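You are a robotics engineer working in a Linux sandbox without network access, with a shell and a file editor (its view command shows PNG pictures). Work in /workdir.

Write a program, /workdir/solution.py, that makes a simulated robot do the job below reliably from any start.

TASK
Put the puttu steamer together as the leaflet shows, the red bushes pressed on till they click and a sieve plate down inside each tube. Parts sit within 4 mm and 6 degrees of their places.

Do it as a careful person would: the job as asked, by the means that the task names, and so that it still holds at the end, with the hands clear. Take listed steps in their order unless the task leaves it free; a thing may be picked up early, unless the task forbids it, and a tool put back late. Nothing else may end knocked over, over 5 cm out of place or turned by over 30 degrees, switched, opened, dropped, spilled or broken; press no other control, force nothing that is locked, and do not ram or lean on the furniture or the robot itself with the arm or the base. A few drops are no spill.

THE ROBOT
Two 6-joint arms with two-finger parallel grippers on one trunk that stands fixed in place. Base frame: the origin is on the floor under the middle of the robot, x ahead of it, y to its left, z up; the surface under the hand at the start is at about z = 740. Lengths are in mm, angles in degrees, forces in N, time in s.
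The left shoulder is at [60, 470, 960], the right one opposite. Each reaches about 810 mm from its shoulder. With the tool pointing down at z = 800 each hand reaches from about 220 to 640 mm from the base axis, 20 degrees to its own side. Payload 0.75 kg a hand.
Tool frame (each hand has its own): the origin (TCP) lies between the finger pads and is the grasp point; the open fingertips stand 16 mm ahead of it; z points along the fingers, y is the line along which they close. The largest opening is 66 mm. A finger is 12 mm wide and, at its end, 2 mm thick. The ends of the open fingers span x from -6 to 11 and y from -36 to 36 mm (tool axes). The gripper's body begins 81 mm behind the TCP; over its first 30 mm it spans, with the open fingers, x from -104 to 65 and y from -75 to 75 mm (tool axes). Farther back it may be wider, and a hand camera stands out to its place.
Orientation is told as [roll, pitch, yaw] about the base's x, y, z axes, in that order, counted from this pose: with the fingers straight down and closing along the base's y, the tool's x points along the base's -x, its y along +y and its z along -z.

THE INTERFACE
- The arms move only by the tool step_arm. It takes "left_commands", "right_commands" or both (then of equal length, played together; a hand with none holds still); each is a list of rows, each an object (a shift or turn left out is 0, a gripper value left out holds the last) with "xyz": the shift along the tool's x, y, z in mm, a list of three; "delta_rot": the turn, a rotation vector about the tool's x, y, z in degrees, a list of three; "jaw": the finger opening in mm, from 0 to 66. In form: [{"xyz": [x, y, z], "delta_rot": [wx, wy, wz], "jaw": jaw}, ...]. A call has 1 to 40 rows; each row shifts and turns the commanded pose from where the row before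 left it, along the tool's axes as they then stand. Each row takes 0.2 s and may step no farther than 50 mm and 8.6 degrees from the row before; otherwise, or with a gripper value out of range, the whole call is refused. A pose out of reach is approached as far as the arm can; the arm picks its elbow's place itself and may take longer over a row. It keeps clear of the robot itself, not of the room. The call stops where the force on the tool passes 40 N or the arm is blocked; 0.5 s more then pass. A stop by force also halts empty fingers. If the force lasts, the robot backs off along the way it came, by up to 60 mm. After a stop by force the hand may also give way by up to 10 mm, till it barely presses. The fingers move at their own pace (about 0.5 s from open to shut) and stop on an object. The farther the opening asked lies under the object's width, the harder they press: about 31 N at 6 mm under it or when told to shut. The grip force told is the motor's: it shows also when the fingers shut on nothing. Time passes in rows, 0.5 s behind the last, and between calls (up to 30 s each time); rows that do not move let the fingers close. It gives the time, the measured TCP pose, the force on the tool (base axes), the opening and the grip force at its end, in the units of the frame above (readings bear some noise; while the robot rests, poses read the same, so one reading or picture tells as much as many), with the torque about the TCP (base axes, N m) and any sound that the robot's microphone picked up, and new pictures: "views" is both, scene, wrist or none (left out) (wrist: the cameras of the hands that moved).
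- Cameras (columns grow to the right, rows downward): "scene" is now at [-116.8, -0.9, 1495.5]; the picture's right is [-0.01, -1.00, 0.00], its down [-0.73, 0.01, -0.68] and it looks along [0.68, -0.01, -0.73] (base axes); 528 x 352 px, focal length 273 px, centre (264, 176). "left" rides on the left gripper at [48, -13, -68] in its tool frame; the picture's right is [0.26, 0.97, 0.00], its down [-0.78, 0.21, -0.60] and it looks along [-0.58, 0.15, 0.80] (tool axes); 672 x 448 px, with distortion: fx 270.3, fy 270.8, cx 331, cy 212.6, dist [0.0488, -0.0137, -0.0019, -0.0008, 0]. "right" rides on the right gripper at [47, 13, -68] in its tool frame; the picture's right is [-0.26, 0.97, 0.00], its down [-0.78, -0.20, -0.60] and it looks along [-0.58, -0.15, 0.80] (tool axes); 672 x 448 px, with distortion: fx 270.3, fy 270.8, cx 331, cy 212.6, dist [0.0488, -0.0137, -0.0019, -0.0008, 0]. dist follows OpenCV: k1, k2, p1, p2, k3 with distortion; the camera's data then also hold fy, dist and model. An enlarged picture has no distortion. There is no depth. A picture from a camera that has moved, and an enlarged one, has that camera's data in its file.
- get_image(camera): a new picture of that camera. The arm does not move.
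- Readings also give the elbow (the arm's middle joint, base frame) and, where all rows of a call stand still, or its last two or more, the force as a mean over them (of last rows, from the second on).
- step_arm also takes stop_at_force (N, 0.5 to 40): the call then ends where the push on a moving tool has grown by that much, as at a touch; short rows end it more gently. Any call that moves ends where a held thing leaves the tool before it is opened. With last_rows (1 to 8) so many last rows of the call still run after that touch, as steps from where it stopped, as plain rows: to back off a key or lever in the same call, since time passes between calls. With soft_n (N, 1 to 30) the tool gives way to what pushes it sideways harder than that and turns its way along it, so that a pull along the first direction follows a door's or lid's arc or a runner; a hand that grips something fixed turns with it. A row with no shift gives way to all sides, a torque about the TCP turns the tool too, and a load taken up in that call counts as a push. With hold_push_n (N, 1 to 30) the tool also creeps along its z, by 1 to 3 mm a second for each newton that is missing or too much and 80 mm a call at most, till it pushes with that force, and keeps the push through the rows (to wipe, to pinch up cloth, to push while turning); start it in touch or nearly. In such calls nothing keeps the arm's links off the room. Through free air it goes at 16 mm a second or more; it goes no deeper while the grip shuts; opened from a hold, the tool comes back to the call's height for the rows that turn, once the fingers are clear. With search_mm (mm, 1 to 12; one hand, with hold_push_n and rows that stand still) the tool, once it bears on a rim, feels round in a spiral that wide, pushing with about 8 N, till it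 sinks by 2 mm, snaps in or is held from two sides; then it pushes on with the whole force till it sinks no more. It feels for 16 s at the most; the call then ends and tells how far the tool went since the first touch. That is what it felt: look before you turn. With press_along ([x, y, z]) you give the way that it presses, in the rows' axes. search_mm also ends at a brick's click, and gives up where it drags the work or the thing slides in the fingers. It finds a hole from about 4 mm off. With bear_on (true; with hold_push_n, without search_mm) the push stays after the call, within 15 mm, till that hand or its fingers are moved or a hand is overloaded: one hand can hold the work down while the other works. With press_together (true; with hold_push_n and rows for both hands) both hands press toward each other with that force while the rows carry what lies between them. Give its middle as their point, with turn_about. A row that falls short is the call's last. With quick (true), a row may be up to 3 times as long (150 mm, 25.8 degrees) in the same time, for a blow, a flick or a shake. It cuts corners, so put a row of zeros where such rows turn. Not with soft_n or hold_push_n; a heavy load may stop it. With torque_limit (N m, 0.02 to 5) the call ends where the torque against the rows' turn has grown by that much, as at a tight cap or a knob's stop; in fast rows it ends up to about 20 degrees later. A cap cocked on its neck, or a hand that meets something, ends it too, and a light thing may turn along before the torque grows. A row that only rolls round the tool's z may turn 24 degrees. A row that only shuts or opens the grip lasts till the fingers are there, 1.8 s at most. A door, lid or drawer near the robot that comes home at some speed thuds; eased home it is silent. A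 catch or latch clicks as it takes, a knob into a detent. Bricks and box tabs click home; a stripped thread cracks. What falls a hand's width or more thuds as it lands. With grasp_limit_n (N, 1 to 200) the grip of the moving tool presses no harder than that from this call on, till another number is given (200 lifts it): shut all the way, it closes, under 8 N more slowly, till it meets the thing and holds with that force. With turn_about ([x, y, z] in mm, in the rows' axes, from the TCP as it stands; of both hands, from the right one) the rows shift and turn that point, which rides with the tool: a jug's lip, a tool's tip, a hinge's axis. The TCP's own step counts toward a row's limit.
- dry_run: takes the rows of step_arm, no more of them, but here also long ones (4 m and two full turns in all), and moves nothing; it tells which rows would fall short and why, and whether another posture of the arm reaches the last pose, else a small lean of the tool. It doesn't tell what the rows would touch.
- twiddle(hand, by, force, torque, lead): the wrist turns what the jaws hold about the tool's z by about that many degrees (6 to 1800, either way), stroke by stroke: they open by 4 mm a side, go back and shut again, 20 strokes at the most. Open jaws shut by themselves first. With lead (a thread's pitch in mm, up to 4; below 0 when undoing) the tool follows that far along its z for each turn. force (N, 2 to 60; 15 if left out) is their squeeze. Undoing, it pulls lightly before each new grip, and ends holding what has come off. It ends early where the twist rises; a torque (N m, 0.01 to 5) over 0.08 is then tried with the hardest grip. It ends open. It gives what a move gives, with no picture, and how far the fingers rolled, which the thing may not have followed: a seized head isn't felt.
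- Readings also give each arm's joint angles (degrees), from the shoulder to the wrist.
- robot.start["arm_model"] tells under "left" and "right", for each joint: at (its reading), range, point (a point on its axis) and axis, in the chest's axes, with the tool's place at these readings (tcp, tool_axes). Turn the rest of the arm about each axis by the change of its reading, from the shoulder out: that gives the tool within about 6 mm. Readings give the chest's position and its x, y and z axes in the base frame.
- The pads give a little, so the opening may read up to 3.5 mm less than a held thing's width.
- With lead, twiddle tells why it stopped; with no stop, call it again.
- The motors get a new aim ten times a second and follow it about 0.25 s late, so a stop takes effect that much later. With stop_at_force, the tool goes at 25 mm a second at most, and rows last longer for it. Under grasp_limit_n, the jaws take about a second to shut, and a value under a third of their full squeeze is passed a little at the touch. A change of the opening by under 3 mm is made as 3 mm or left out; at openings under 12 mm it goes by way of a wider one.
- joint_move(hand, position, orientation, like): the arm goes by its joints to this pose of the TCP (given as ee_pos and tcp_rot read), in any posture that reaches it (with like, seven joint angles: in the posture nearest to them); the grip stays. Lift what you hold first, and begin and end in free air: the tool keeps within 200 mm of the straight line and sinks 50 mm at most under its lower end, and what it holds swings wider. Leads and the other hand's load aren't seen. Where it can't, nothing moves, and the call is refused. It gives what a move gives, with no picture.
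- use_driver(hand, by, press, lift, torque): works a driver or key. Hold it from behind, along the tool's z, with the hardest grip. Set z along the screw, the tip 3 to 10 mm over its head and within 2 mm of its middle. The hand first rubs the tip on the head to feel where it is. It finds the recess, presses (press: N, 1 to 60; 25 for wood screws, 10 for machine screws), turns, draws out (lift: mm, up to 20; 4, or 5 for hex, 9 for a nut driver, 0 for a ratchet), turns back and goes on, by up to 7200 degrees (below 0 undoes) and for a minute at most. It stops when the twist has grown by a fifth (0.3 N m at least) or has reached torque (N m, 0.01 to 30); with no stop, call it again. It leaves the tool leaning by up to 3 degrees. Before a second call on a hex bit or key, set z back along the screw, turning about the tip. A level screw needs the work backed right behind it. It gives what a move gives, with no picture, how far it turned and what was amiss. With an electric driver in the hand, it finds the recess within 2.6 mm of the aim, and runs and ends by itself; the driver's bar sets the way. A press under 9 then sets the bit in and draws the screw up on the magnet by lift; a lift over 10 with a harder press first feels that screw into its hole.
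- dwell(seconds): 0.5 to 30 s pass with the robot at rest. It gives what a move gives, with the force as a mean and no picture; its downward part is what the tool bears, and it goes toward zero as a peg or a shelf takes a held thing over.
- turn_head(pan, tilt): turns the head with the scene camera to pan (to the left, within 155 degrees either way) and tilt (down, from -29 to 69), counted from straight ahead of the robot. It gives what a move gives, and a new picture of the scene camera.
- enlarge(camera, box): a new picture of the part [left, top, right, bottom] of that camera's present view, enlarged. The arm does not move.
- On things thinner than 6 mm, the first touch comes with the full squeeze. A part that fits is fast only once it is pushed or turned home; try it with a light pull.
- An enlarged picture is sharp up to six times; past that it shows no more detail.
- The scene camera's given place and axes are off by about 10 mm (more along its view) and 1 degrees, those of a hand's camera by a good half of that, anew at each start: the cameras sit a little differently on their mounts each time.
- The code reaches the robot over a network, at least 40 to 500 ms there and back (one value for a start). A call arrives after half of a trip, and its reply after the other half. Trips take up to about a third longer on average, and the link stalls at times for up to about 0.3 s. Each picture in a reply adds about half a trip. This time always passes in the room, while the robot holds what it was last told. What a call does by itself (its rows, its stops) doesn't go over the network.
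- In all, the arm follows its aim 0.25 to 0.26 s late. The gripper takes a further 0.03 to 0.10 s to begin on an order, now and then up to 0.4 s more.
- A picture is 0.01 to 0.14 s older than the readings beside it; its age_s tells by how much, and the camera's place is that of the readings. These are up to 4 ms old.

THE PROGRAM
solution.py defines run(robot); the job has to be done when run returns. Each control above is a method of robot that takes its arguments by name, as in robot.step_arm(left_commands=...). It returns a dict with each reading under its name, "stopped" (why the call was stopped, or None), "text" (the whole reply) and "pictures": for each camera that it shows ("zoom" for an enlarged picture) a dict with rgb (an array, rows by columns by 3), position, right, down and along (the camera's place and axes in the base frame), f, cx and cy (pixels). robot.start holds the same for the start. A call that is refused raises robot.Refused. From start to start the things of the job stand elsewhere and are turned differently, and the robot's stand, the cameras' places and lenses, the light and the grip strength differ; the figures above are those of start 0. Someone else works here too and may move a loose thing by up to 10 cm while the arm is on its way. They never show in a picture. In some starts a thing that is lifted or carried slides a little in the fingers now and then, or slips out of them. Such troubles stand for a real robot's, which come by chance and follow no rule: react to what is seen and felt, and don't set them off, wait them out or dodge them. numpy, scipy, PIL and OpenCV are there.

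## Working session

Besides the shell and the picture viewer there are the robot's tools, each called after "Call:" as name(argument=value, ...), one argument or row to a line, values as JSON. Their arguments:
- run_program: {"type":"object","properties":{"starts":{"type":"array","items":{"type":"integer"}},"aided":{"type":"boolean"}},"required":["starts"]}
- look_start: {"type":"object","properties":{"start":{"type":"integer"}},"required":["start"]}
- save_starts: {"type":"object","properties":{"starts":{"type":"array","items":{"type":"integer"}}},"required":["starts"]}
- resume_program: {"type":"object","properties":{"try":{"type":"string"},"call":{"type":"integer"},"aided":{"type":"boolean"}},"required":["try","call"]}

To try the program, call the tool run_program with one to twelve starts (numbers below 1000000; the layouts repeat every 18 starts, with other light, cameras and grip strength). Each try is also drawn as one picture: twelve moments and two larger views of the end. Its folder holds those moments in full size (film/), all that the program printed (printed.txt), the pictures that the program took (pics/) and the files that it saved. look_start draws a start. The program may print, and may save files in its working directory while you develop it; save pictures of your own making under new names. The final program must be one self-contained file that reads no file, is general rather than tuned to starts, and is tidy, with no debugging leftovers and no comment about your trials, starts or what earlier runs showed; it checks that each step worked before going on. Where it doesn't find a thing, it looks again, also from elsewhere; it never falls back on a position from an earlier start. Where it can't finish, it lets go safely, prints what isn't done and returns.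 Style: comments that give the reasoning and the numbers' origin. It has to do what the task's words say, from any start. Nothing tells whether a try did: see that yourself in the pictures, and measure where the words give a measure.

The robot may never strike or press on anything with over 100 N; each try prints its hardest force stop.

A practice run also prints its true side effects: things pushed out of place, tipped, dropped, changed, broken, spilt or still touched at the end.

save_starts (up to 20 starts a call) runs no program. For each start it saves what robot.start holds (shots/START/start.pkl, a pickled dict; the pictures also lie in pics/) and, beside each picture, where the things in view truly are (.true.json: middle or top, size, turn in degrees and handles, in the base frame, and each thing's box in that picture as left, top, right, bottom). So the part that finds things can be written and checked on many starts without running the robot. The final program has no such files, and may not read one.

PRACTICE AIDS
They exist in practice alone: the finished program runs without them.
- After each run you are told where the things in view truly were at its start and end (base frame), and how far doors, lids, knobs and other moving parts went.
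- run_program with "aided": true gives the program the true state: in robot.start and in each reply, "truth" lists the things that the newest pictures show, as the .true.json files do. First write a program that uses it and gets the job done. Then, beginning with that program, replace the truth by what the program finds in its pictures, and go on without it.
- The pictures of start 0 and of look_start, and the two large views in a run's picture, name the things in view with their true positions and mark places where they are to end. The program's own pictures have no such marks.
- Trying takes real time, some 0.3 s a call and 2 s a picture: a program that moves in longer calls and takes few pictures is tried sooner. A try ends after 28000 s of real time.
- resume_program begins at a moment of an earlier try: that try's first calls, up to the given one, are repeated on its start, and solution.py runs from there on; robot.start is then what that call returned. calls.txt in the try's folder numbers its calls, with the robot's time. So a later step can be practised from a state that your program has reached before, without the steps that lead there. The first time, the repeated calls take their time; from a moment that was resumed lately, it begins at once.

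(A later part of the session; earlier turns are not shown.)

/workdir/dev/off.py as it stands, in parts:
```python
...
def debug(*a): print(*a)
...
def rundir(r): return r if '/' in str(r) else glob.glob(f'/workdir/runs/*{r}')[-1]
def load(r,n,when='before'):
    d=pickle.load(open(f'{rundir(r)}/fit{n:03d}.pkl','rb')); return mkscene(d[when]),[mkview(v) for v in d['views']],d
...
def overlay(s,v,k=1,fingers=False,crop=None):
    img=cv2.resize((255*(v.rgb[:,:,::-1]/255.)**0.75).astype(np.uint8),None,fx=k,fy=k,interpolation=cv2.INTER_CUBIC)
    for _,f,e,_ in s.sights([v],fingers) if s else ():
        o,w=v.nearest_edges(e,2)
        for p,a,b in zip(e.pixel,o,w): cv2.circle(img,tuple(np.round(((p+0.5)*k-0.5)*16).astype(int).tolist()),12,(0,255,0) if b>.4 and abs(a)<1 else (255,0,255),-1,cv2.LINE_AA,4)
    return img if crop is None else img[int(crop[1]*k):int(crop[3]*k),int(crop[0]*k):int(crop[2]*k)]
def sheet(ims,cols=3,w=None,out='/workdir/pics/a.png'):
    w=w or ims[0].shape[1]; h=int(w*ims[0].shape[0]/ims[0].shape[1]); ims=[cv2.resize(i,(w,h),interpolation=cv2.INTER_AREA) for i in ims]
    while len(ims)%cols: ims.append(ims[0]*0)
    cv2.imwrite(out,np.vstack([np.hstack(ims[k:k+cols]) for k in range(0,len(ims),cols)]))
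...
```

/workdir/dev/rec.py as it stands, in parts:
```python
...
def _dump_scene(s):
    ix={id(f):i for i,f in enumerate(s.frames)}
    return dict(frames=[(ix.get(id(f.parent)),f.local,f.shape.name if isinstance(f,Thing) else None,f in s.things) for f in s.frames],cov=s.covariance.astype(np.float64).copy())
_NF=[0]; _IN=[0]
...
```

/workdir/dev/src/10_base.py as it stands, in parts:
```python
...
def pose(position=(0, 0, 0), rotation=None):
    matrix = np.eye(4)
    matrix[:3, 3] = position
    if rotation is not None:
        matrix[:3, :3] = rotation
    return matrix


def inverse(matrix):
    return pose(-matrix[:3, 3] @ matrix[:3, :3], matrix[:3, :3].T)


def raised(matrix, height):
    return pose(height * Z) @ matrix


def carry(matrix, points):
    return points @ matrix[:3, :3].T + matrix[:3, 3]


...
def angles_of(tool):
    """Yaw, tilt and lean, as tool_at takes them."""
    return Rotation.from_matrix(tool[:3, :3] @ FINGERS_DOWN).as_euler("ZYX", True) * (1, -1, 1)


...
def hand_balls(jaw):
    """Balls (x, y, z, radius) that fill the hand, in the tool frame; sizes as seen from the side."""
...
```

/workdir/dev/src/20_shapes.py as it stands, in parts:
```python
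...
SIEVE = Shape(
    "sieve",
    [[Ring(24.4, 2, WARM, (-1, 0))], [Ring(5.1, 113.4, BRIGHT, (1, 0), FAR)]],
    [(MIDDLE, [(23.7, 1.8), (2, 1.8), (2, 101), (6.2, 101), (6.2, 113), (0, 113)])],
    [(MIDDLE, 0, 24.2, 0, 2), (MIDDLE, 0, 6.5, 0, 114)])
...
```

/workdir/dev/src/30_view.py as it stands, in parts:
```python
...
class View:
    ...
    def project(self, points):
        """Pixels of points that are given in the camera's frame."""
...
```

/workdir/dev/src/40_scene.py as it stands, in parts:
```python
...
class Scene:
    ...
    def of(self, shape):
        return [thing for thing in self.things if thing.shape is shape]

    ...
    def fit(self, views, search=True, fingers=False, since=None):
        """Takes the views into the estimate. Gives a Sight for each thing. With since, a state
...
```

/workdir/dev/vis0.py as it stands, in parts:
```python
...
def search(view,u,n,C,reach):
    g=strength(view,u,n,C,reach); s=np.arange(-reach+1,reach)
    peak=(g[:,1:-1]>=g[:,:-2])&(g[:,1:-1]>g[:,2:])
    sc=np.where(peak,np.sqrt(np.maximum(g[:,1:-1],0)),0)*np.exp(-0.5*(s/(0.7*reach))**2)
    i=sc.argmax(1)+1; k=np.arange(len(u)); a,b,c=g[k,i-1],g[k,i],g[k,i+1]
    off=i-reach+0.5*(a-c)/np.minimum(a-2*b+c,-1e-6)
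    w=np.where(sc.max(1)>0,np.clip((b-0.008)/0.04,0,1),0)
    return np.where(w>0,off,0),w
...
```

```bash
cd /workdir/dev; cat > x/dry2a.py <<'E'
import sys; sys.path.insert(0,'/workdir/dev')
from off import *
import re
o=pickle.load(open('/workdir/runs/026_start7/dry.pkl','rb'))
H=[130]+list(np.arange(64,-1,-2)); D=[]
for side,T,t in o:
    m=re.search(r'short: row (\d+)',t)
    if m:
        k=int(m.group(1))
        if k>6 and 'body' in t: D.append((T,H[k-5]+1,1))
        else: print(t[:150])
    elif 'every' in t: D.append((T,0,0))
print(len(D),sum(d[2] for d in D))
hb=hand_balls(60); out=[]
for T,h,hit in D:
    W=carry(raised(T,h),hb[:,:3]); dx,dz=W[:,0]-175,W[:,2]-833
    g=np.hypot(np.maximum(dx,0),np.maximum(dz,0))+np.minimum(np.maximum(dx,dz),0)-hb[:,3]; i=g.argmin()
    out.append((hit,g[i],*hb[i,:3],dx[i],dz[i],*angles_of(T)[:2],T[0,3],h))
out=np.array(out); pickle.dump(D,open('x/D.pkl','wb'))
from collections import defaultdict
G=defaultdict(list)
for r in out: G[(r[0],r[2].round(),r[4], 'top' if r[5]<0 else 'side' if r[6]<0 else 'edge')].append(r[1])
for k in sorted(G): print(k,len(G[k]),np.percentile(G[k],[0,25,50,75,100]).round(1))
E
python3 x/dry2a.py | sed 's/np.float64//g'
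```

```text
right hand would fall short: row 6, 7, 8, 9, 10, 11, 12, 13, 14, 15, 16, 17, 18, 19, 20, 21, 22, 23, 24, 25, 26, 27, 28, 29, 30, 31, 32, 33, 34, 35, 3
right hand would fall short: row 6, 7, 8, 9, 10, 11, 12, 13, 14, 15, 16, 17, 18, 19, 20, 21, 22, 23, 24, 25, 26, 27, 28, 29, 30, 31, 32, 33, 34, 35, 3
right hand would fall short: row 6, 7, 8, 9, 10, 11, 12, 13, 14, 15, 16, 17, 18, 19, 20, 21, 22, 23, 24, 25, 26, 27, 28, 29, 30, 31, 32, 33, 34, 35, 3
right hand would fall short: row 6, 7, 8, 9, 10, 11, 12, 13, 14, 15, 16, 17, 18, 19, 20, 21, 22, 23, 24, 25, 26, 27, 28, 29, 30, 31, 32, 33, 34, 35, 3
right hand would fall short: row 6, 7, 8, 9, 10, 11, 12, 13, 14, 15, 16, 17, 18, 19, 20, 21, 22, 23, 24, 25, 26, 27, 28, 29, 30, 31, 32, 33, 34, 35, 3
right hand would fall short: row 6, 7, 8, 9, 10, 11, 12, 13, 14, 15, 16, 17, 18, 19, 20, 21, 22, 23, 24, 25, 26, 27, 28, 29, 30, 31, 32, 33, 34, 35, 3
right hand would fall short: row 6, 7, 8, 9, 10, 11, 12, 13, 14, 15, 16, 17, 18, 19, 20, 21, 22, 23, 24, 25, 26, 27, 28, 29, 30, 31, 32, 33, 34, 35, 3
right hand would fall short: row 6, 7, 8, 9, 10, 11, 12, 13, 14, 15, 16, 17, 18, 19, 20, 21, 22, 23, 24, 25, 26, 27, 28, 29, 30, 31, 32, 33, 34, 35, 3
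right hand would fall short: row 6, 7, 8, 9, 10, 11, 12, 13, 14, 15, 16, 17, 18, 19, 20, 21, 22, 23, 24, 25, 26, 27, 28, 29, 30, 31, 32, 33, 34, 35, 3
right hand would fall short: row 6, 7, 8, 9, 10, 11, 12, 13, 14, 15, 16, 17, 18, 19, 20, 21, 22, 23, 24, 25, 26, 27, 28, 29, 30, 31, 32, 33, 34, 35, 3
right hand would fall short: row 6, 7, 8, 9, 10, 11, 12, 13, 14, 15, 16, 17, 18, 19, 20, 21, 22, 23, 24, 25, 26, 27, 28, 29, 30, 31, 32, 33, 34, 35, 3
right hand would fall short: row 6, 7, 8, 9, 10, 11, 12, 13, 14, 15, 16, 17, 18, 19, 20, 21, 22, 23, 24, 25, 26, 27, 28, 29, 30, 31, 32, 33, 34, 35, 3
right hand would fall short: row 6, 7, 8, 9, 10, 11, 12, 13, 14, 15, 16, 17, 18, 19, 20, 21, 22, 23, 24, 25, 26, 27, 28, 29, 30, 31, 32, 33, 34, 35, 3
right hand would fall short: row 6, 7, 8, 9, 10, 11, 12, 13, 14, 15, 16, 17, 18, 19, 20, 21, 22, 23, 24, 25, 26, 27, 28, 29, 30, 31, 32, 33, 34, 35, 3
right hand would fall short: row 6, 7, 8, 9, 10, 11, 12, 13, 14, 15, 16, 17, 18, 19, 20, 21, 22, 23, 24, 25, 26, 27, 28, 29, 30, 31, 32, 33, 34, 35, 3
right hand would fall short: row 6, 7, 8, 9, 10, 11, 12, 13, 14, 15, 16, 17, 18, 19, 20, 21, 22, 23, 24, 25, 26, 27, 28, 29, 30, 31, 32, 33, 34, 35, 3
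right hand would fall short: row 6, 7, 8, 9, 10, 11, 12, 13, 14, 15, 16, 17, 18, 19, 20, 21, 22, 23, 24, 25, 26, 27, 28, 29, 30, 31, 32, 33, 34, 35, 3
right hand would fall short: row 6, 7, 8, 9, 10, 11, 12, 13, 14, 15, 16, 17, 18, 19, 20, 21, 22, 23, 24, 25, 26, 27, 28, 29, 30, 31, 32, 33, 34, 35, 3
right hand would fall short: row 6, 7, 8, 9, 10, 11, 12, 13, 14, 15, 16, 17, 18, 19, 20, 21, 22, 23, 24, 25, 26, 27, 28, 29, 30, 31, 32, 33, 34, 35, 3
right hand would fall short: row 6, 7, 8, 9, 10, 11, 12, 13, 14, 15, 16, 17, 18, 19, 20, 21, 22, 23, 24, 25, 26, 27, 28, 29, 30, 31, 32, 33, 34, 35, 3
right hand would fall short: row 6, 7, 8, 9, 10, 11, 12, 13, 14, 15, 16, 17, 18, 19, 20, 21, 22, 23, 24, 25, 26, 27, 28, 29, 30, 31, 32, 33, 34, 35, 3
right hand would fall short: row 6, 7, 8, 9, 10, 11, 12, 13, 14, 15, 16, 17, 18, 19, 20, 21, 22, 23, 24, 25, 26, 27, 28, 29, 30, 31, 32, 33, 34, 35, 3
right hand would fall short: row 6, 7, 8, 9, 10, 11, 12, 13, 14, 15, 16, 17, 18, 19, 20, 21, 22, 23, 24, 25, 26, 27, 28, 29, 30, 31, 32, 33, 34, 35, 3
right hand would fall short: row 6, 7, 8, 9, 10, 11, 12, 13, 14, 15, 16, 17, 18, 19, 20, 21, 22, 23, 24, 25, 26, 27, 28, 29, 30, 31, 32, 33, 34, 35, 3
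right hand would fall short: row 6, 7, 8, 9, 10, 11, 12, 13, 14, 15, 16, 17, 18, 19, 20, 21, 22, 23, 24, 25, 26, 27, 28, 29, 30, 31, 32, 33, 34, 35, 3
right hand would fall short: row 6, 7, 8, 9, 10, 11, 12, 13, 14, 15, 16, 17, 18, 19, 20, 21, 22, 23, 24, 25, 26, 27, 28, 29, 30, 31, 32, 33, 34, 35, 3
right hand would fall short: row 6, 7, 8, 9, 10, 11, 12, 13, 14, 15, 16, 17, 18, 19, 20, 21, 22, 23, 24, 25, 26, 27, 28, 29, 30, 31, 32, 33, 34, 35, 3
right hand would fall short: row 6, 7, 8, 9, 10, 11, 12, 13, 14, 15, 16, 17, 18, 19, 20, 21, 22, 23, 24, 25, 26, 27, 28, 29, 30, 31, 32, 33, 34, 35, 3
right hand would fall short: row 6, 7, 8, 9, 10, 11, 12, 13, 14, 15, 16, 17, 18, 19, 20, 21, 22, 23, 24, 25, 26, 27, 28, 29, 30, 31, 32, 33, 34, 35, 3
right hand would fall short: row 6, 7, 8, 9, 10, 11, 12, 13, 14, 15, 16, 17, 18, 19, 20, 21, 22, 23, 24, 25, 26, 27, 28, 29, 30, 31, 32, 33, 34, 35, 3
right hand would fall short: row 6, 7, 8, 9, 10, 11, 12, 13, 14, 15, 16, 17, 18, 19, 20, 21, 22, 23, 24, 25, 26, 27, 28, 29, 30, 31, 32, 33, 34, 35, 3
right hand would fall short: row 6, 7, 8, 9, 10, 11, 12, 13, 14, 15, 16, 17, 18, 19, 20, 21, 22, 23, 24, 25, 26, 27, 28, 29, 30, 31, 32, 33, 34, 35, 3
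right hand would fall short: row 6, 7, 8, 9, 10, 11, 12, 13, 14, 15, 16, 17, 18, 19, 20, 21, 22, 23, 24, 25, 26, 27, 28, 29, 30, 31, 32, 33, 34, 35, 3
right hand would fall short: row 6, 7, 8, 9, 10, 11, 12, 13, 14, 15, 16, 17, 18, 19, 20, 21, 22, 23, 24, 25, 26, 27, 28, 29, 30, 31, 32, 33, 34, 35, 3
right hand would fall short: row 6, 7, 8, 9, 10, 11, 12, 13, 14, 15, 16, 17, 18, 19, 20, 21, 22, 23, 24, 25, 26, 27, 28, 29, 30, 31, 32, 33, 34, 35, 3
right hand would fall short: row 6, 7, 8, 9, 10, 11, 12, 13, 14, 15, 16, 17, 18, 19, 20, 21, 22, 23, 24, 25, 26, 27, 28, 29, 30, 31, 32, 33, 34, 35, 3
right hand would fall short: row 6, 7, 8, 9, 10, 11, 12, 13, 14, 15, 16, 17, 18, 19, 20, 21, 22, 23, 24, 25, 26, 27, 28, 29, 30, 31, 32, 33, 34, 35, 3
right hand would fall short: row 6, 7, 8, 9, 10, 11, 12, 13, 14, 15, 16, 17, 18, 19, 20, 21, 22, 23, 24, 25, 26, 27, 28, 29, 30, 31, 32, 33, 34, 35, 3
right hand would fall short: row 6, 7, 8, 9, 10, 11, 12, 13, 14, 15, 16, 17, 18, 19, 20, 21, 22, 23, 24, 25, 26, 27, 28, 29, 30, 31, 32, 33, 34, 35, 3
right hand would fall short: row 6, 7, 8, 9, 10, 11, 12, 13, 14, 15, 16, 17, 18, 19, 20, 21, 22, 23, 24, 25, 26, 27, 28, 29, 30, 31, 32, 33, 34, 35, 3
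right hand would fall short: row 6, 7, 8, 9, 10, 11, 12, 13, 14, 15, 16, 17, 18, 19, 20, 21, 22, 23, 24, 25, 26, 27, 28, 29, 30, 31, 32, 33, 34, 35, 3
right hand would fall short: row 6, 7, 8, 9, 10, 11, 12, 13, 14, 15, 16, 17, 18, 19, 20, 21, 22, 23, 24, 25, 26, 27, 28, 29, 30, 31, 32, 33, 34, 35, 3
right hand would fall short: row 6, 7, 8, 9, 10, 11, 12, 13, 14, 15, 16, 17, 18, 19, 20, 21, 22, 23, 24, 25, 26, 27, 28, 29, 30, 31, 32, 33, 34, 35, 3
right hand would fall short: row 6, 7, 8, 9, 10, 11, 12, 13, 14, 15, 16, 17, 18, 19, 20, 21, 22, 23, 24, 25, 26, 27, 28, 29, 30, 31, 32, 33, 34, 35, 3
right hand would fall short: row 6, 7, 8, 9, 10, 11, 12, 13, 14, 15, 16, 17, 18, 19, 20, 21, 22, 23, 24, 25, 26, 27, 28, 29, 30, 31, 32, 33, 34, 35, 3
right hand would fall short: row 6, 7, 8, 9, 10, 11, 12, 13, 14, 15, 16, 17, 18, 19, 20, 21, 22, 23, 24, 25, 26, 27, 28, 29, 30, 31, 32, 33, 34, 35, 3
right hand would fall short: row 6, 7, 8, 9, 10, 11, 12, 13, 14, 15, 16, 17, 18, 19, 20, 21, 22, 23, 24, 25, 26, 27, 28, 29, 30, 31, 32, 33, 34, 35, 3
right hand would fall short: row 6, 7, 8, 9, 10, 11, 12, 13, 14, 15, 16, 17, 18, 19, 20, 21, 22, 23, 24, 25, 26, 27, 28, 29, 30, 31, 32, 33, 34, 35, 3
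right hand would fall short: row 6, 7, 8, 9, 10, 11, 12, 13, 14, 15, 16, 17, 18, 19, 20, 21, 22, 23, 24, 25, 26, 27, 28, 29, 30, 31, 32, 33, 34, 35, 3
right hand would fall short: row 6, 7, 8, 9, 10, 11, 12, 13, 14, 15, 16, 17, 18, 19, 20, 21, 22, 23, 24, 25, 26, 27, 28, 29, 30, 31, 32, 33, 34, 35, 3
right hand would fall short: row 6, 7, 8, 9, 10, 11, 12, 13, 14, 15, 16, 17, 18, 19, 20, 21, 22, 23, 24, 25, 26, 27, 28, 29, 30, 31, 32, 33, 34, 35, 3
right hand would fall short: row 6, 7, 8, 9, 10, 11, 12, 13, 14, 15, 16, 17, 18, 19, 20, 21, 22, 23, 24, 25, 26, 27, 28, 29, 30, 31, 32, 33, 34, 35, 3
right hand would fall short: row 6, 7, 8, 9, 10, 11, 12, 13, 14, 15, 16, 17, 18, 19, 20, 21, 22, 23, 24, 25, 26, 27, 28, 29, 30, 31, 32, 33, 34, 35, 3
right hand would fall short: row 6, 7, 8, 9, 10, 11, 12, 13, 14, 15, 16, 17, 18, 19, 20, 21, 22, 23, 24, 25, 26, 27, 28, 29, 30, 31, 32, 33, 34, 35, 3
right hand would fall short: row 6, 7, 8, 9, 10, 11, 12, 13, 14, 15, 16, 17, 18, 19, 20, 21, 22, 23, 24, 25, 26, 27, 28, 29, 30, 31, 32, 33, 34, 35, 3
right hand would fall short: row 6, 7, 8, 9, 10, 11, 12, 13, 14, 15, 16, 17, 18, 19, 20, 21, 22, 23, 24, 25, 26, 27, 28, 29, 30, 31, 32, 33, 34, 35, 3
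right hand would fall short: row 6, 7, 8, 9, 10, 11, 12, 13, 14, 15, 16, 17, 18, 19, 20, 21, 22, 23, 24, 25, 26, 27, 28, 29, 30, 31, 32, 33, 34, 35, 3
right hand would fall short: row 6, 7, 8, 9, 10, 11, 12, 13, 14, 15, 16, 17, 18, 19, 20, 21, 22, 23, 24, 25, 26, 27, 28, 29, 30, 31, 32, 33, 34, 35, 3
right hand would fall short: row 6, 7, 8, 9, 10, 11, 12, 13, 14, 15, 16, 17, 18, 19, 20, 21, 22, 23, 24, 25, 26, 27, 28, 29, 30, 31, 32, 33, 34, 35, 3
right hand would fall short: row 6, 7, 8, 9, 10, 11, 12, 13, 14, 15, 16, 17, 18, 19, 20, 21, 22, 23, 24, 25, 26, 27, 28, 29, 30, 31, 32, 33, 34, 35, 3
right hand would fall short: row 6, 7, 8, 9, 10, 11, 12, 13, 14, 15, 16, 17, 18, 19, 20, 21, 22, 23, 24, 25, 26, 27, 28, 29, 30, 31, 32, 33, 34, 35, 3
right hand would fall short: row 6, 7, 8, 9, 10, 11, 12, 13, 14, 15, 16, 17, 18, 19, 20, 21, 22, 23, 24, 25, 26, 27, 28, 29, 30, 31, 32, 33, 34, 35, 3
right hand would fall short: row 6, 7, 8, 9, 10, 11, 12, 13, 14, 15, 16, 17, 18, 19, 20, 21, 22, 23, 24, 25, 26, 27, 28, 29, 30, 31, 32, 33, 34, 35, 3
right hand would fall short: row 6, 7, 8, 9, 10, 11, 12, 13, 14, 15, 16, 17, 18, 19, 20, 21, 22, 23, 24, 25, 26, 27, 28, 29, 30, 31, 32, 33, 34, 35, 3
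right hand would fall short: row 6, 7, 8, 9, 10, 11, 12, 13, 14, 15, 16, 17, 18, 19, 20, 21, 22, 23, 24, 25, 26, 27, 28, 29, 30, 31, 32, 33, 34, 35, 3
right hand would fall short: row 6, 7, 8, 9, 10, 11, 12, 13, 14, 15, 16, 17, 18, 19, 20, 21, 22, 23, 24, 25, 26, 27, 28, 29, 30, 31, 32, 33, 34, 35, 3
right hand would fall short: row 6, 7, 8, 9, 10, 11, 12, 13, 14, 15, 16, 17, 18, 19, 20, 21, 22, 23, 24, 25, 26, 27, 28, 29, 30, 31, 32, 33, 34, 35, 3
right hand would fall short: row 6, 7, 8, 9, 10, 11, 12, 13, 14, 15, 16, 17, 18, 19, 20, 21, 22, 23, 24, 25, 26, 27, 28, 29, 30, 31, 32, 33, 34, 35, 3
right hand would fall short: row 6, 7, 8, 9, 10, 11, 12, 13, 14, 15, 16, 17, 18, 19, 20, 21, 22, 23, 24, 25, 26, 27, 28, 29, 30, 31, 32, 33, 34, 35, 3
right hand would fall short: row 6, 7, 8, 9, 10, 11, 12, 13, 14, 15, 16, 17, 18, 19, 20, 21, 22, 23, 24, 25, 26, 27, 28, 29, 30, 31, 32, 33, 34, 35, 3
right hand would fall short: row 6, 7, 8, 9, 10, 11, 12, 13, 14, 15, 16, 17, 18, 19, 20, 21, 22, 23, 24, 25, 26, 27, 28, 29, 30, 31, 32, 33, 34, 35, 3
right hand would fall short: row 6, 7, 8, 9, 10, 11, 12, 13, 14, 15, 16, 17, 18, 19, 20, 21, 22, 23, 24, 25, 26, 27, 28, 29, 30, 31, 32, 33, 34, 35, 3
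right hand would fall short: row 6, 7, 8, 9, 10, 11, 12, 13, 14, 15, 16, 17, 18, 19, 20, 21, 22, 23, 24, 25, 26, 27, 28, 29, 30, 31, 32, 33, 34, 35, 3
right hand would fall short: row 6, 7, 8, 9, 10, 11, 12, 13, 14, 15, 16, 17, 18, 19, 20, 21, 22, 23, 24, 25, 26, 27, 28, 29, 30, 31, 32, 33, 34, 35, 3
right hand would fall short: row 6, 7, 8, 9, 10, 11, 12, 13, 14, 15, 16, 17, 18, 19, 20, 21, 22, 23, 24, 25, 26, 27, 28, 29, 30, 31, 32, 33, 34, 35, 3
right hand would fall short: row 6, 7, 8, 9, 10, 11, 12, 13, 14, 15, 16, 17, 18, 19, 20, 21, 22, 23, 24, 25, 26, 27, 28, 29, 30, 31, 32, 33, 34, 35, 3
right hand would fall short: row 6, 7, 8, 9, 10, 11, 12, 13, 14, 15, 16, 17, 18, 19, 20, 21, 22, 23, 24, 25, 26, 27, 28, 29, 30, 31, 32, 33, 34, 35, 3
right hand would fall short: row 6, 7, 8, 9, 10, 11, 12, 13, 14, 15, 16, 17, 18, 19, 20, 21, 22, 23, 24, 25, 26, 27, 28, 29, 30, 31, 32, 33, 34, 35, 3
right hand would fall short: row 6, 7, 8, 9, 10, 11, 12, 13, 14, 15, 16, 17, 18, 19, 20, 21, 22, 23, 24, 25, 26, 27, 28, 29, 30, 31, 32, 33, 34, 35, 3
right hand would fall short: row 6, 7, 8, 9, 10, 11, 12, 13, 14, 15, 16, 17, 18, 19, 20, 21, 22, 23, 24, 25, 26, 27, 28, 29, 30, 31, 32, 33, 34, 35, 3
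right hand would fall short: row 6, 7, 8, 9, 10, 11, 12, 13, 14, 15, 16, 17, 18, 19, 20, 21, 22, 23, 24, 25, 26, 27, 28, 29, 30, 31, 32, 33, 34, 35, 3
right hand would fall short: row 6, 7, 8, 9, 10, 11, 12, 13, 14, 15, 16, 17, 18, 19, 20, 21, 22, 23, 24, 25, 26, 27, 28, 29, 30, 31, 32, 33, 34, 35, 3
right hand would fall short: row 6, 7, 8, 9, 10, 11, 12, 13, 14, 15, 16, 17, 18, 19, 20, 21, 22, 23, 24, 25, 26, 27, 28, 29, 30, 31, 32, 33, 34, 35, 3
right hand would fall short: row 6, 7, 8, 9, 10, 11, 12, 13, 14, 15, 16, 17, 18, 19, 20, 21, 22, 23, 24, 25, 26, 27, 28, 29, 30, 31, 32, 33, 34, 35, 3
right hand would fall short: row 6, 7, 8, 9, 10, 11, 12, 13, 14, 15, 16, 17, 18, 19, 20, 21, 22, 23, 24, 25, 26, 27, 28, 29, 30, 31, 32, 33, 34, 35, 3
right hand would fall short: row 6, 7, 8, 9, 10, 11, 12, 13, 14, 15, 16, 17, 18, 19, 20, 21, 22, 23, 24, 25, 26, 27, 28, 29, 30, 31, 32, 33, 34, 35, 3
right hand would fall short: row 6, 7, 8, 9, 10, 11, 12, 13, 14, 15, 16, 17, 18, 19, 20, 21, 22, 23, 24, 25, 26, 27, 28, 29, 30, 31, 32, 33, 34, 35, 3
right hand would fall short: row 6, 7, 8, 9, 10, 11, 12, 13, 14, 15, 16, 17, 18, 19, 20, 21, 22, 23, 24, 25, 26, 27, 28, 29, 30, 31, 32, 33, 34, 35, 3
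right hand would fall short: row 6, 7, 8, 9, 10, 11, 12, 13, 14, 15, 16, 17, 18, 19, 20, 21, 22, 23, 24, 25, 26, 27, 28, 29, 30, 31, 32, 33, 34, 35, 3
right hand would fall short: row 6, 7, 8, 9, 10, 11, 12, 13, 14, 15, 16, 17, 18, 19, 20, 21, 22, 23, 24, 25, 26, 27, 28, 29, 30, 31, 32, 33, 34, 35, 3
right hand would fall short: row 6, 7, 8, 9, 10, 11, 12, 13, 14, 15, 16, 17, 18, 19, 20, 21, 22, 23, 24, 25, 26, 27, 28, 29, 30, 31, 32, 33, 34, 35, 3
right hand would fall short: row 6, 7, 8, 9, 10, 11, 12, 13, 14, 15, 16, 17, 18, 19, 20, 21, 22, 23, 24, 25, 26, 27, 28, 29, 30, 31, 32, 33, 34, 35, 3
right hand would fall short: row 6, 7, 8, 9, 10, 11, 12, 13, 14, 15, 16, 17, 18, 19, 20, 21, 22, 23, 24, 25, 26, 27, 28, 29, 30, 31, 32, 33, 34, 35, 3
right hand would fall short: row 6, 7, 8, 9, 10, 11, 12, 13, 14, 15, 16, 17, 18, 19, 20, 21, 22, 23, 24, 25, 26, 27, 28, 29, 30, 31, 32, 33, 34, 35, 3
right hand would fall short: row 6, 7, 8, 9, 10, 11, 12, 13, 14, 15, 16, 17, 18, 19, 20, 21, 22, 23, 24, 25, 26, 27, 28, 29, 30, 31, 32, 33, 34, 35, 3
right hand would fall short: row 6, 7, 8, 9, 10, 11, 12, 13, 14, 15, 16, 17, 18, 19, 20, 21, 22, 23, 24, 25, 26, 27, 28, 29, 30, 31, 32, 33, 34, 35, 3
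right hand would fall short: row 6, 7, 8, 9, 10, 11, 12, 13, 14, 15, 16, 17, 18, 19, 20, 21, 22, 23, 24, 25, 26, 27, 28, 29, 30, 31, 32, 33, 34, 35, 3
right hand would fall short: row 6, 7, 8, 9, 10, 11, 12, 13, 14, 15, 16, 17, 18, 19, 20, 21, 22, 23, 24, 25, 26, 27, 28, 29, 30, 31, 32, 33, 34, 35, 3
right hand would fall short: row 6, 7, 8, 9, 10, 11, 12, 13, 14, 15, 16, 17, 18, 19, 20, 21, 22, 23, 24, 25, 26, 27, 28, 29, 30, 31, 32, 33, 34, 35, 3
right hand would fall short: row 6, 7, 8, 9, 10, 11, 12, 13, 14, 15, 16, 17, 18, 19, 20, 21, 22, 23, 24, 25, 26, 27, 28, 29, 30, 31, 32, 33, 34, 35, 3
< truncated lines 101-177 >
...4, 15, 16, 17, 18, 19, 20, 21, 22, 23, 24, 25, 26, 27, 28, 29, 30, 31, 32, 33, 34, 35, 3
right hand would fall short: row 6, 7, 8, 9, 10, 11, 12, 13, 14, 15, 16, 17, 18, 19, 20, 21, 22, 23, 24, 25, 26, 27, 28, 29, 30, 31, 32, 33, 34, 35, 3
right hand would fall short: row 6, 7, 8, 9, 10, 11, 12, 13, 14, 15, 16, 17, 18, 19, 20, 21, 22, 23, 24, 25, 26, 27, 28, 29, 30, 31, 32, 33, 34, 35, 3
right hand would fall short: row 6, 7, 8, 9, 10, 11, 12, 13, 14, 15, 16, 17, 18, 19, 20, 21, 22, 23, 24, 25, 26, 27, 28, 29, 30, 31, 32, 33, 34, 35, 3
right hand would fall short: row 6, 7, 8, 9, 10, 11, 12, 13, 14, 15, 16, 17, 18, 19, 20, 21, 22, 23, 24, 25, 26, 27, 28, 29, 30, 31, 32, 33, 34, 35, 3
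right hand would fall short: row 6, 7, 8, 9, 10, 11, 12, 13, 14, 15, 16, 17, 18, 19, 20, 21, 22, 23, 24, 25, 26, 27, 28, 29, 30, 31, 32, 33, 34, 35, 3
right hand would fall short: row 6, 7, 8, 9, 10, 11, 12, 13, 14, 15, 16, 17, 18, 19, 20, 21, 22, 23, 24, 25, 26, 27, 28, 29, 30, 31, 32, 33, 34, 35, 3
right hand would fall short: row 6, 7, 8, 9, 10, 11, 12, 13, 14, 15, 16, 17, 18, 19, 20, 21, 22, 23, 24, 25, 26, 27, 28, 29, 30, 31, 32, 33, 34, 35, 3
right hand would fall short: row 6, 7, 8, 9, 10, 11, 12, 13, 14, 15, 16, 17, 18, 19, 20, 21, 22, 23, 24, 25, 26, 27, 28, 29, 30, 31, 32, 33, 34, 35, 3
right hand would fall short: row 6, 7, 8, 9, 10, 11, 12, 13, 14, 15, 16, 17, 18, 19, 20, 21, 22, 23, 24, 25, 26, 27, 28, 29, 30, 31, 32, 33, 34, 35, 3
right hand would fall short: row 6, 7, 8, 9, 10, 11, 12, 13, 14, 15, 16, 17, 18, 19, 20, 21, 22, 23, 24, 25, 26, 27, 28, 29, 30, 31, 32, 33, 34, 35, 3
right hand would fall short: row 6, 7, 8, 9, 10, 11, 12, 13, 14, 15, 16, 17, 18, 19, 20, 21, 22, 23, 24, 25, 26, 27, 28, 29, 30, 31, 32, 33, 34, 35, 3
right hand would fall short: row 6, 7, 8, 9, 10, 11, 12, 13, 14, 15, 16, 17, 18, 19, 20, 21, 22, 23, 24, 25, 26, 27, 28, 29, 30, 31, 32, 33, 34, 35, 3
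right hand would fall short: row 6, 7, 8, 9, 10, 11, 12, 13, 14, 15, 16, 17, 18, 19, 20, 21, 22, 23, 24, 25, 26, 27, 28, 29, 30, 31, 32, 33, 34, 35, 3
right hand would fall short: row 6, 7, 8, 9, 10, 11, 12, 13, 14, 15, 16, 17, 18, 19, 20, 21, 22, 23, 24, 25, 26, 27, 28, 29, 30, 31, 32, 33, 34, 35, 3
right hand would fall short: row 6, 7, 8, 9, 10, 11, 12, 13, 14, 15, 16, 17, 18, 19, 20, 21, 22, 23, 24, 25, 26, 27, 28, 29, 30, 31, 32, 33, 34, 35, 3
right hand would fall short: row 6, 7, 8, 9, 10, 11, 12, 13, 14, 15, 16, 17, 18, 19, 20, 21, 22, 23, 24, 25, 26, 27, 28, 29, 30, 31, 32, 33, 34, 35, 3
right hand would fall short: row 6, 7, 8, 9, 10, 11, 12, 13, 14, 15, 16, 17, 18, 19, 20, 21, 22, 23, 24, 25, 26, 27, 28, 29, 30, 31, 32, 33, 34, 35, 3
right hand would fall short: row 6, 7, 8, 9, 10, 11, 12, 13, 14, 15, 16, 17, 18, 19, 20, 21, 22, 23, 24, 25, 26, 27, 28, 29, 30, 31, 32, 33, 34, 35, 3
right hand would fall short: row 6, 7, 8, 9, 10, 11, 12, 13, 14, 15, 16, 17, 18, 19, 20, 21, 22, 23, 24, 25, 26, 27, 28, 29, 30, 31, 32, 33, 34, 35, 3
right hand would fall short: row 6, 7, 8, 9, 10, 11, 12, 13, 14, 15, 16, 17, 18, 19, 20, 21, 22, 23, 24, 25, 26, 27, 28, 29, 30, 31, 32, 33, 34, 35, 3
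right hand would fall short: row 6, 7, 8, 9, 10, 11, 12, 13, 14, 15, 16, 17, 18, 19, 20, 21, 22, 23, 24, 25, 26, 27, 28, 29, 30, 31, 32, 33, 34, 35, 3
right hand would fall short: row 6, 7, 8, 9, 10, 11, 12, 13, 14, 15, 16, 17, 18, 19, 20, 21, 22, 23, 24, 25, 26, 27, 28, 29, 30, 31, 32, 33, 34, 35, 3
right hand would fall short: row 6, 7, 8, 9, 10, 11, 12, 13, 14, 15, 16, 17, 18, 19, 20, 21, 22, 23, 24, 25, 26, 27, 28, 29, 30, 31, 32, 33, 34, 35, 3
right hand would fall short: row 6, 7, 8, 9, 10, 11, 12, 13, 14, 15, 16, 17, 18, 19, 20, 21, 22, 23, 24, 25, 26, 27, 28, 29, 30, 31, 32, 33, 34, 35, 3
right hand would fall short: row 6, 7, 8, 9, 10, 11, 12, 13, 14, 15, 16, 17, 18, 19, 20, 21, 22, 23, 24, 25, 26, 27, 28, 29, 30, 31, 32, 33, 34, 35, 3
right hand would fall short: row 6, 7, 8, 9, 10, 11, 12, 13, 14, 15, 16, 17, 18, 19, 20, 21, 22, 23, 24, 25, 26, 27, 28, 29, 30, 31, 32, 33, 34, 35, 3
right hand would fall short: row 6, 7, 8, 9, 10, 11, 12, 13, 14, 15, 16, 17, 18, 19, 20, 21, 22, 23, 24, 25, 26, 27, 28, 29, 30, 31, 32, 33, 34, 35, 3
right hand would fall short: row 6, 7, 8, 9, 10, 11, 12, 13, 14, 15, 16, 17, 18, 19, 20, 21, 22, 23, 24, 25, 26, 27, 28, 29, 30, 31, 32, 33, 34, 35, 3
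right hand would fall short: row 6, 7, 8, 9, 10, 11, 12, 13, 14, 15, 16, 17, 18, 19, 20, 21, 22, 23, 24, 25, 26, 27, 28, 29, 30, 31, 32, 33, 34, 35, 3
right hand would fall short: row 6, 7, 8, 9, 10, 11, 12, 13, 14, 15, 16, 17, 18, 19, 20, 21, 22, 23, 24, 25, 26, 27, 28, 29, 30, 31, 32, 33, 34, 35, 3
right hand would fall short: row 6, 7, 8, 9, 10, 11, 12, 13, 14, 15, 16, 17, 18, 19, 20, 21, 22, 23, 24, 25, 26, 27, 28, 29, 30, 31, 32, 33, 34, 35, 3
right hand would fall short: row 6, 7, 8, 9, 10, 11, 12, 13, 14, 15, 16, 17, 18, 19, 20, 21, 22, 23, 24, 25, 26, 27, 28, 29, 30, 31, 32, 33, 34, 35, 3
right hand would fall short: row 6, 7, 8, 9, 10, 11, 12, 13, 14, 15, 16, 17, 18, 19, 20, 21, 22, 23, 24, 25, 26, 27, 28, 29, 30, 31, 32, 33, 34, 35, 3
right hand would fall short: row 6, 7, 8, 9, 10, 11, 12, 13, 14, 15, 16, 17, 18, 19, 20, 21, 22, 23, 24, 25, 26, 27, 28, 29, 30, 31, 32, 33, 34, 35, 3
right hand would fall short: row 6, 7, 8, 9, 10, 11, 12, 13, 14, 15, 16, 17, 18, 19, 20, 21, 22, 23, 24, 25, 26, 27, 28, 29, 30, 31, 32, 33, 34, 35, 3
right hand would fall short: row 6, 7, 8, 9, 10, 11, 12, 13, 14, 15, 16, 17, 18, 19, 20, 21, 22, 23, 24, 25, 26, 27, 28, 29, 30, 31, 32, 33, 34, 35, 3
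right hand would fall short: row 6, 7, 8, 9, 10, 11, 12, 13, 14, 15, 16, 17, 18, 19, 20, 21, 22, 23, 24, 25, 26, 27, 28, 29, 30, 31, 32, 33, 34, 35, 3
right hand would fall short: row 6, 7, 8, 9, 10, 11, 12, 13, 14, 15, 16, 17, 18, 19, 20, 21, 22, 23, 24, 25, 26, 27, 28, 29, 30, 31, 32, 33, 34, 35, 3
right hand would fall short: row 6, 7, 8, 9, 10, 11, 12, 13, 14, 15, 16, 17, 18, 19, 20, 21, 22, 23, 24, 25, 26, 27, 28, 29, 30, 31, 32, 33, 34, 35, 3
right hand would fall short: row 6, 7, 8, 9, 10, 11, 12, 13, 14, 15, 16, 17, 18, 19, 20, 21, 22, 23, 24, 25, 26, 27, 28, 29, 30, 31, 32, 33, 34, 35, 3
right hand would fall short: row 6, 7, 8, 9, 10, 11, 12, 13, 14, 15, 16, 17, 18, 19, 20, 21, 22, 23, 24, 25, 26, 27, 28, 29, 30, 31, 32, 33, 34, 35, 3
right hand would fall short: row 6, 7, 8, 9, 10, 11, 12, 13, 14, 15, 16, 17, 18, 19, 20, 21, 22, 23, 24, 25, 26, 27, 28, 29, 30, 31, 32, 33, 34, 35, 3
right hand would fall short: row 6, 7, 8, 9, 10, 11, 12, 13, 14, 15, 16, 17, 18, 19, 20, 21, 22, 23, 24, 25, 26, 27, 28, 29, 30, 31, 32, 33, 34, 35, 3
right hand would fall short: row 6, 7, 8, 9, 10, 11, 12, 13, 14, 15, 16, 17, 18, 19, 20, 21, 22, 23, 24, 25, 26, 27, 28, 29, 30, 31, 32, 33, 34, 35, 3
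right hand would fall short: row 6, 7, 8, 9, 10, 11, 12, 13, 14, 15, 16, 17, 18, 19, 20, 21, 22, 23, 24, 25, 26, 27, 28, 29, 30, 31, 32, 33, 34, 35, 3
right hand would fall short: row 6, 7, 8, 9, 10, 11, 12, 13, 14, 15, 16, 17, 18, 19, 20, 21, 22, 23, 24, 25, 26, 27, 28, 29, 30, 31, 32, 33, 34, 35, 3
right hand would fall short: row 6, 7, 8, 9, 10, 11, 12, 13, 14, 15, 16, 17, 18, 19, 20, 21, 22, 23, 24, 25, 26, 27, 28, 29, 30, 31, 32, 33, 34, 35, 3
right hand would fall short: row 6, 7, 8, 9, 10, 11, 12, 13, 14, 15, 16, 17, 18, 19, 20, 21, 22, 23, 24, 25, 26, 27, 28, 29, 30, 31, 32, 33, 34, 35, 3
right hand would fall short: row 6, 7, 8, 9, 10, 11, 12, 13, 14, 15, 16, 17, 18, 19, 20, 21, 22, 23, 24, 25, 26, 27, 28, 29, 30, 31, 32, 33, 34, 35, 3
right hand would fall short: row 6, 7, 8, 9, 10, 11, 12, 13, 14, 15, 16, 17, 18, 19, 20, 21, 22, 23, 24, 25, 26, 27, 28, 29, 30, 31, 32, 33, 34, 35, 3
right hand would fall short: row 6, 7, 8, 9, 10, 11, 12, 13, 14, 15, 16, 17, 18, 19, 20, 21, 22, 23, 24, 25, 26, 27, 28, 29, 30, 31, 32, 33, 34, 35, 3
right hand would fall short: row 6, 7, 8, 9, 10, 11, 12, 13, 14, 15, 16, 17, 18, 19, 20, 21, 22, 23, 24, 25, 26, 27, 28, 29, 30, 31, 32, 33, 34, 35, 3
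right hand would fall short: row 6, 7, 8, 9, 10, 11, 12, 13, 14, 15, 16, 17, 18, 19, 20, 21, 22, 23, 24, 25, 26, 27, 28, 29, 30, 31, 32, 33, 34, 35, 3
right hand would fall short: row 6, 7, 8, 9, 10, 11, 12, 13, 14, 15, 16, 17, 18, 19, 20, 21, 22, 23, 24, 25, 26, 27, 28, 29, 30, 31, 32, 33, 34, 35, 3
right hand would fall short: row 6, 7, 8, 9, 10, 11, 12, 13, 14, 15, 16, 17, 18, 19, 20, 21, 22, 23, 24, 25, 26, 27, 28, 29, 30, 31, 32, 33, 34, 35, 3
right hand would fall short: row 6, 7, 8, 9, 10, 11, 12, 13, 14, 15, 16, 17, 18, 19, 20, 21, 22, 23, 24, 25, 26, 27, 28, 29, 30, 31, 32, 33, 34, 35, 3
right hand would fall short: row 6, 7, 8, 9, 10, 11, 12, 13, 14, 15, 16, 17, 18, 19, 20, 21, 22, 23, 24, 25, 26, 27, 28, 29, 30, 31, 32, 33, 34, 35, 3
right hand would fall short: row 6, 7, 8, 9, 10, 11, 12, 13, 14, 15, 16, 17, 18, 19, 20, 21, 22, 23, 24, 25, 26, 27, 28, 29, 30, 31, 32, 33, 34, 35, 3
right hand would fall short: row 6, 7, 8, 9, 10, 11, 12, 13, 14, 15, 16, 17, 18, 19, 20, 21, 22, 23, 24, 25, 26, 27, 28, 29, 30, 31, 32, 33, 34, 35, 3
right hand would fall short: row 6, 7, 8, 9, 10, 11, 12, 13, 14, 15, 16, 17, 18, 19, 20, 21, 22, 23, 24, 25, 26, 27, 28, 29, 30, 31, 32, 33, 34, 35, 3
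right hand would fall short: row 6, 7, 8, 9, 10, 11, 12, 13, 14, 15, 16, 17, 18, 19, 20, 21, 22, 23, 24, 25, 26, 27, 28, 29, 30, 31, 32, 33, 34, 35, 3
right hand would fall short: row 6, 7, 8, 9, 10, 11, 12, 13, 14, 15, 16, 17, 18, 19, 20, 21, 22, 23, 24, 25, 26, 27, 28, 29, 30, 31, 32, 33, 34, 35, 3
right hand would fall short: row 6, 7, 8, 9, 10, 11, 12, 13, 14, 15, 16, 17, 18, 19, 20, 21, 22, 23, 24, 25, 26, 27, 28, 29, 30, 31, 32, 33, 34, 35, 3
right hand would fall short: row 6, 7, 8, 9, 10, 11, 12, 13, 14, 15, 16, 17, 18, 19, 20, 21, 22, 23, 24, 25, 26, 27, 28, 29, 30, 31, 32, 33, 34, 35, 3
right hand would fall short: row 6, 7, 8, 9, 10, 11, 12, 13, 14, 15, 16, 17, 18, 19, 20, 21, 22, 23, 24, 25, 26, 27, 28, 29, 30, 31, 32, 33, 34, 35, 3
right hand would fall short: row 6, 7, 8, 9, 10, 11, 12, 13, 14, 15, 16, 17, 18, 19, 20, 21, 22, 23, 24, 25, 26, 27, 28, 29, 30, 31, 32, 33, 34, 35, 3
right hand would fall short: row 6, 7, 8, 9, 10, 11, 12, 13, 14, 15, 16, 17, 18, 19, 20, 21, 22, 23, 24, 25, 26, 27, 28, 29, 30, 31, 32, 33, 34, 35, 3
right hand would fall short: row 6, 7, 8, 9, 10, 11, 12, 13, 14, 15, 16, 17, 18, 19, 20, 21, 22, 23, 24, 25, 26, 27, 28, 29, 30, 31, 32, 33, 34, 35, 3
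right hand would fall short: row 6, 7, 8, 9, 10, 11, 12, 13, 14, 15, 16, 17, 18, 19, 20, 21, 22, 23, 24, 25, 26, 27, 28, 29, 30, 31, 32, 33, 34, 35, 3
right hand would fall short: row 6, 7, 8, 9, 10, 11, 12, 13, 14, 15, 16, 17, 18, 19, 20, 21, 22, 23, 24, 25, 26, 27, 28, 29, 30, 31, 32, 33, 34, 35, 3
right hand would fall short: row 6, 7, 8, 9, 10, 11, 12, 13, 14, 15, 16, 17, 18, 19, 20, 21, 22, 23, 24, 25, 26, 27, 28, 29, 30, 31, 32, 33, 34, 35, 3
right hand would fall short: row 6, 7, 8, 9, 10, 11, 12, 13, 14, 15, 16, 17, 18, 19, 20, 21, 22, 23, 24, 25, 26, 27, 28, 29, 30, 31, 32, 33, 34, 35, 3
right hand would fall short: row 6, 7, 8, 9, 10, 11, 12, 13, 14, 15, 16, 17, 18, 19, 20, 21, 22, 23, 24, 25, 26, 27, 28, 29, 30, 31, 32, 33, 34, 35, 3
right hand would fall short: row 6, 7, 8, 9, 10, 11, 12, 13, 14, 15, 16, 17, 18, 19, 20, 21, 22, 23, 24, 25, 26, 27, 28, 29, 30, 31, 32, 33, 34, 35, 3
right hand would fall short: row 6, 7, 8, 9, 10, 11, 12, 13, 14, 15, 16, 17, 18, 19, 20, 21, 22, 23, 24, 25, 26, 27, 28, 29, 30, 31, 32, 33, 34, 35, 3
right hand would fall short: row 6, 7, 8, 9, 10, 11, 12, 13, 14, 15, 16, 17, 18, 19, 20, 21, 22, 23, 24, 25, 26, 27, 28, 29, 30, 31, 32, 33, 34, 35, 3
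right hand would fall short: row 6, 7, 8, 9, 10, 11, 12, 13, 14, 15, 16, 17, 18, 19, 20, 21, 22, 23, 24, 25, 26, 27, 28, 29, 30, 31, 32, 33, 34, 35, 3
right hand would fall short: row 6, 7, 8, 9, 10, 11, 12, 13, 14, 15, 16, 17, 18, 19, 20, 21, 22, 23, 24, 25, 26, 27, 28, 29, 30, 31, 32, 33, 34, 35, 3
right hand would fall short: row 6, 7, 8, 9, 10, 11, 12, 13, 14, 15, 16, 17, 18, 19, 20, 21, 22, 23, 24, 25, 26, 27, 28, 29, 30, 31, 32, 33, 34, 35, 3
right hand would fall short: row 6, 7, 8, 9, 10, 11, 12, 13, 14, 15, 16, 17, 18, 19, 20, 21, 22, 23, 24, 25, 26, 27, 28, 29, 30, 31, 32, 33, 34, 35, 3
right hand would fall short: row 6, 7, 8, 9, 10, 11, 12, 13, 14, 15, 16, 17, 18, 19, 20, 21, 22, 23, 24, 25, 26, 27, 28, 29, 30, 31, 32, 33, 34, 35, 3
right hand would fall short: row 6, 7, 8, 9, 10, 11, 12, 13, 14, 15, 16, 17, 18, 19, 20, 21, 22, 23, 24, 25, 26, 27, 28, 29, 30, 31, 32, 33, 34, 35, 3
right hand would fall short: row 6, 7, 8, 9, 10, 11, 12, 13, 14, 15, 16, 17, 18, 19, 20, 21, 22, 23, 24, 25, 26, 27, 28, 29, 30, 31, 32, 33, 34, 35, 3
right hand would fall short: row 6, 7, 8, 9, 10, 11, 12, 13, 14, 15, 16, 17, 18, 19, 20, 21, 22, 23, 24, 25, 26, 27, 28, 29, 30, 31, 32, 33, 34, 35, 3
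right hand would fall short: row 6, 7, 8, 9, 10, 11, 12, 13, 14, 15, 16, 17, 18, 19, 20, 21, 22, 23, 24, 25, 26, 27, 28, 29, 30, 31, 32, 33, 34, 35, 3
right hand would fall short: row 6, 7, 8, 9, 10, 11, 12, 13, 14, 15, 16, 17, 18, 19, 20, 21, 22, 23, 24, 25, 26, 27, 28, 29, 30, 31, 32, 33, 34, 35, 3
right hand would fall short: row 6, 7, 8, 9, 10, 11, 12, 13, 14, 15, 16, 17, 18, 19, 20, 21, 22, 23, 24, 25, 26, 27, 28, 29, 30, 31, 32, 33, 34, 35, 3
right hand would fall short: row 6, 7, 8, 9, 10, 11, 12, 13, 14, 15, 16, 17, 18, 19, 20, 21, 22, 23, 24, 25, 26, 27, 28, 29, 30, 31, 32, 33, 34, 35, 3
135 76
((0.0), (-89.0), (-108.0), 'edge') 1 [7.9 7.9 7.9 7.9 7.9]
((0.0), (-89.0), (-108.0), 'top') 3 [14.3 14.4 14.5 14.9 15.2]
((0.0), (-16.0), (-87.0), 'edge') 12 [ 1.2  5.   6.3  9.1 12.9]
((0.0), (-16.0), (-87.0), 'side') 9 [ 0.4  4.3  5.   6.6 15.1]
((0.0), (-12.0), (-30.0), 'side') 28 [ 3.1  7.4  9.6 13.1 14.5]
((0.0), (-0.0), (14.5), 'side') 3 [12.4 12.6 12.8 14.4 16. ]
((0.0), (20.0), (-87.0), 'side') 1 [-4.1 -4.1 -4.1 -4.1 -4.1]
((0.0), (55.0), (-77.0), 'side') 1 [-4.8 -4.8 -4.8 -4.8 -4.8]
((0.0), (55.0), (-77.0), 'top') 1 [-14.2 -14.2 -14.2 -14.2 -14.2]
((1.0), (-89.0), (-108.0), 'top') 2 [-2.2 -0.3  1.5  3.3  5.1]
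((1.0), (-16.0), (-87.0), 'edge') 4 [2.5 2.8 3.  3.5 5. ]
((1.0), (-12.0), (-48.0), 'edge') 4 [4.2 5.8 6.8 7.8 9.4]
((1.0), (-12.0), (-30.0), 'edge') 10 [-1.   0.6  2.5  5.2  7.9]
((1.0), (-12.0), (-30.0), 'side') 17 [3.2 5.2 6.3 7.  9.5]
((1.0), (-8.0), (-15.0), 'side') 1 [4. 4. 4. 4. 4.]
((1.0), (2.0), (-87.0), 'edge') 2 [3.1 3.7 4.4 5.  5.7]
((1.0), (19.0), (-48.0), 'edge') 4 [1.9 3.6 5.8 8.  9.9]
((1.0), (19.0), (-48.0), 'side') 1 [11. 11. 11. 11. 11.]
((1.0), (19.0), (-30.0), 'edge') 1 [0.6 0.6 0.6 0.6 0.6]
((1.0), (19.0), (-30.0), 'side') 3 [-5.2 -1.2  2.8  5.   7.2]
((1.0), (20.0), (-87.0), 'edge') 7 [-2.1 -0.4  0.8  1.9  4. ]
((1.0), (20.0), (-87.0), 'top') 1 [2.7 2.7 2.7 2.7 2.7]
((1.0), (55.0), (-77.0), 'edge') 6 [-8.1 -7.7 -6.7  1.7  8.7]
((1.0), (55.0), (-77.0), 'side') 2 [-8.9 -8.3 -7.8 -7.2 -6.7]
((1.0), (55.0), (-77.0), 'top') 11 [-11.   -7.3  -6.4  -5.6  -3.3]
```

```bash
cd /workdir/dev; python3 - <<'E'
from off import *
ims=[]
for r,n in (('025_start10',64),('025_start10',68),('025_start10',70),('025_start2',0),('025_start8',0),('025_start9',0)):
    if not n:
        import re
        ns=[int(m.group(1)) for m in re.finditer(r'fit(\d+) sieve.* z 84\d',open(rundir(r)+'/debug.txt').read())]; n=ns[-1]
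    s,vs,d=load(r,n,'after'); sv=[t for t in s.of(SIEVE) if t.pose(vs[0].joints)[2,3]>800]
    for v in vs:
        c=np.mean([carry(t.pose(v.joints),90*Z) for t in sv],0); p=v.project(carry(inverse(s.cameras[v.camera].pose(v.joints)),c))
        x,y=np.clip(p-(100,70),0,v.size-(200,140)).astype(int)
        ims.append(overlay(s,v,k=2,crop=(x,y,x+200,y+140)))
sheet(ims,4,400)
E
```

```text
(no output)
```

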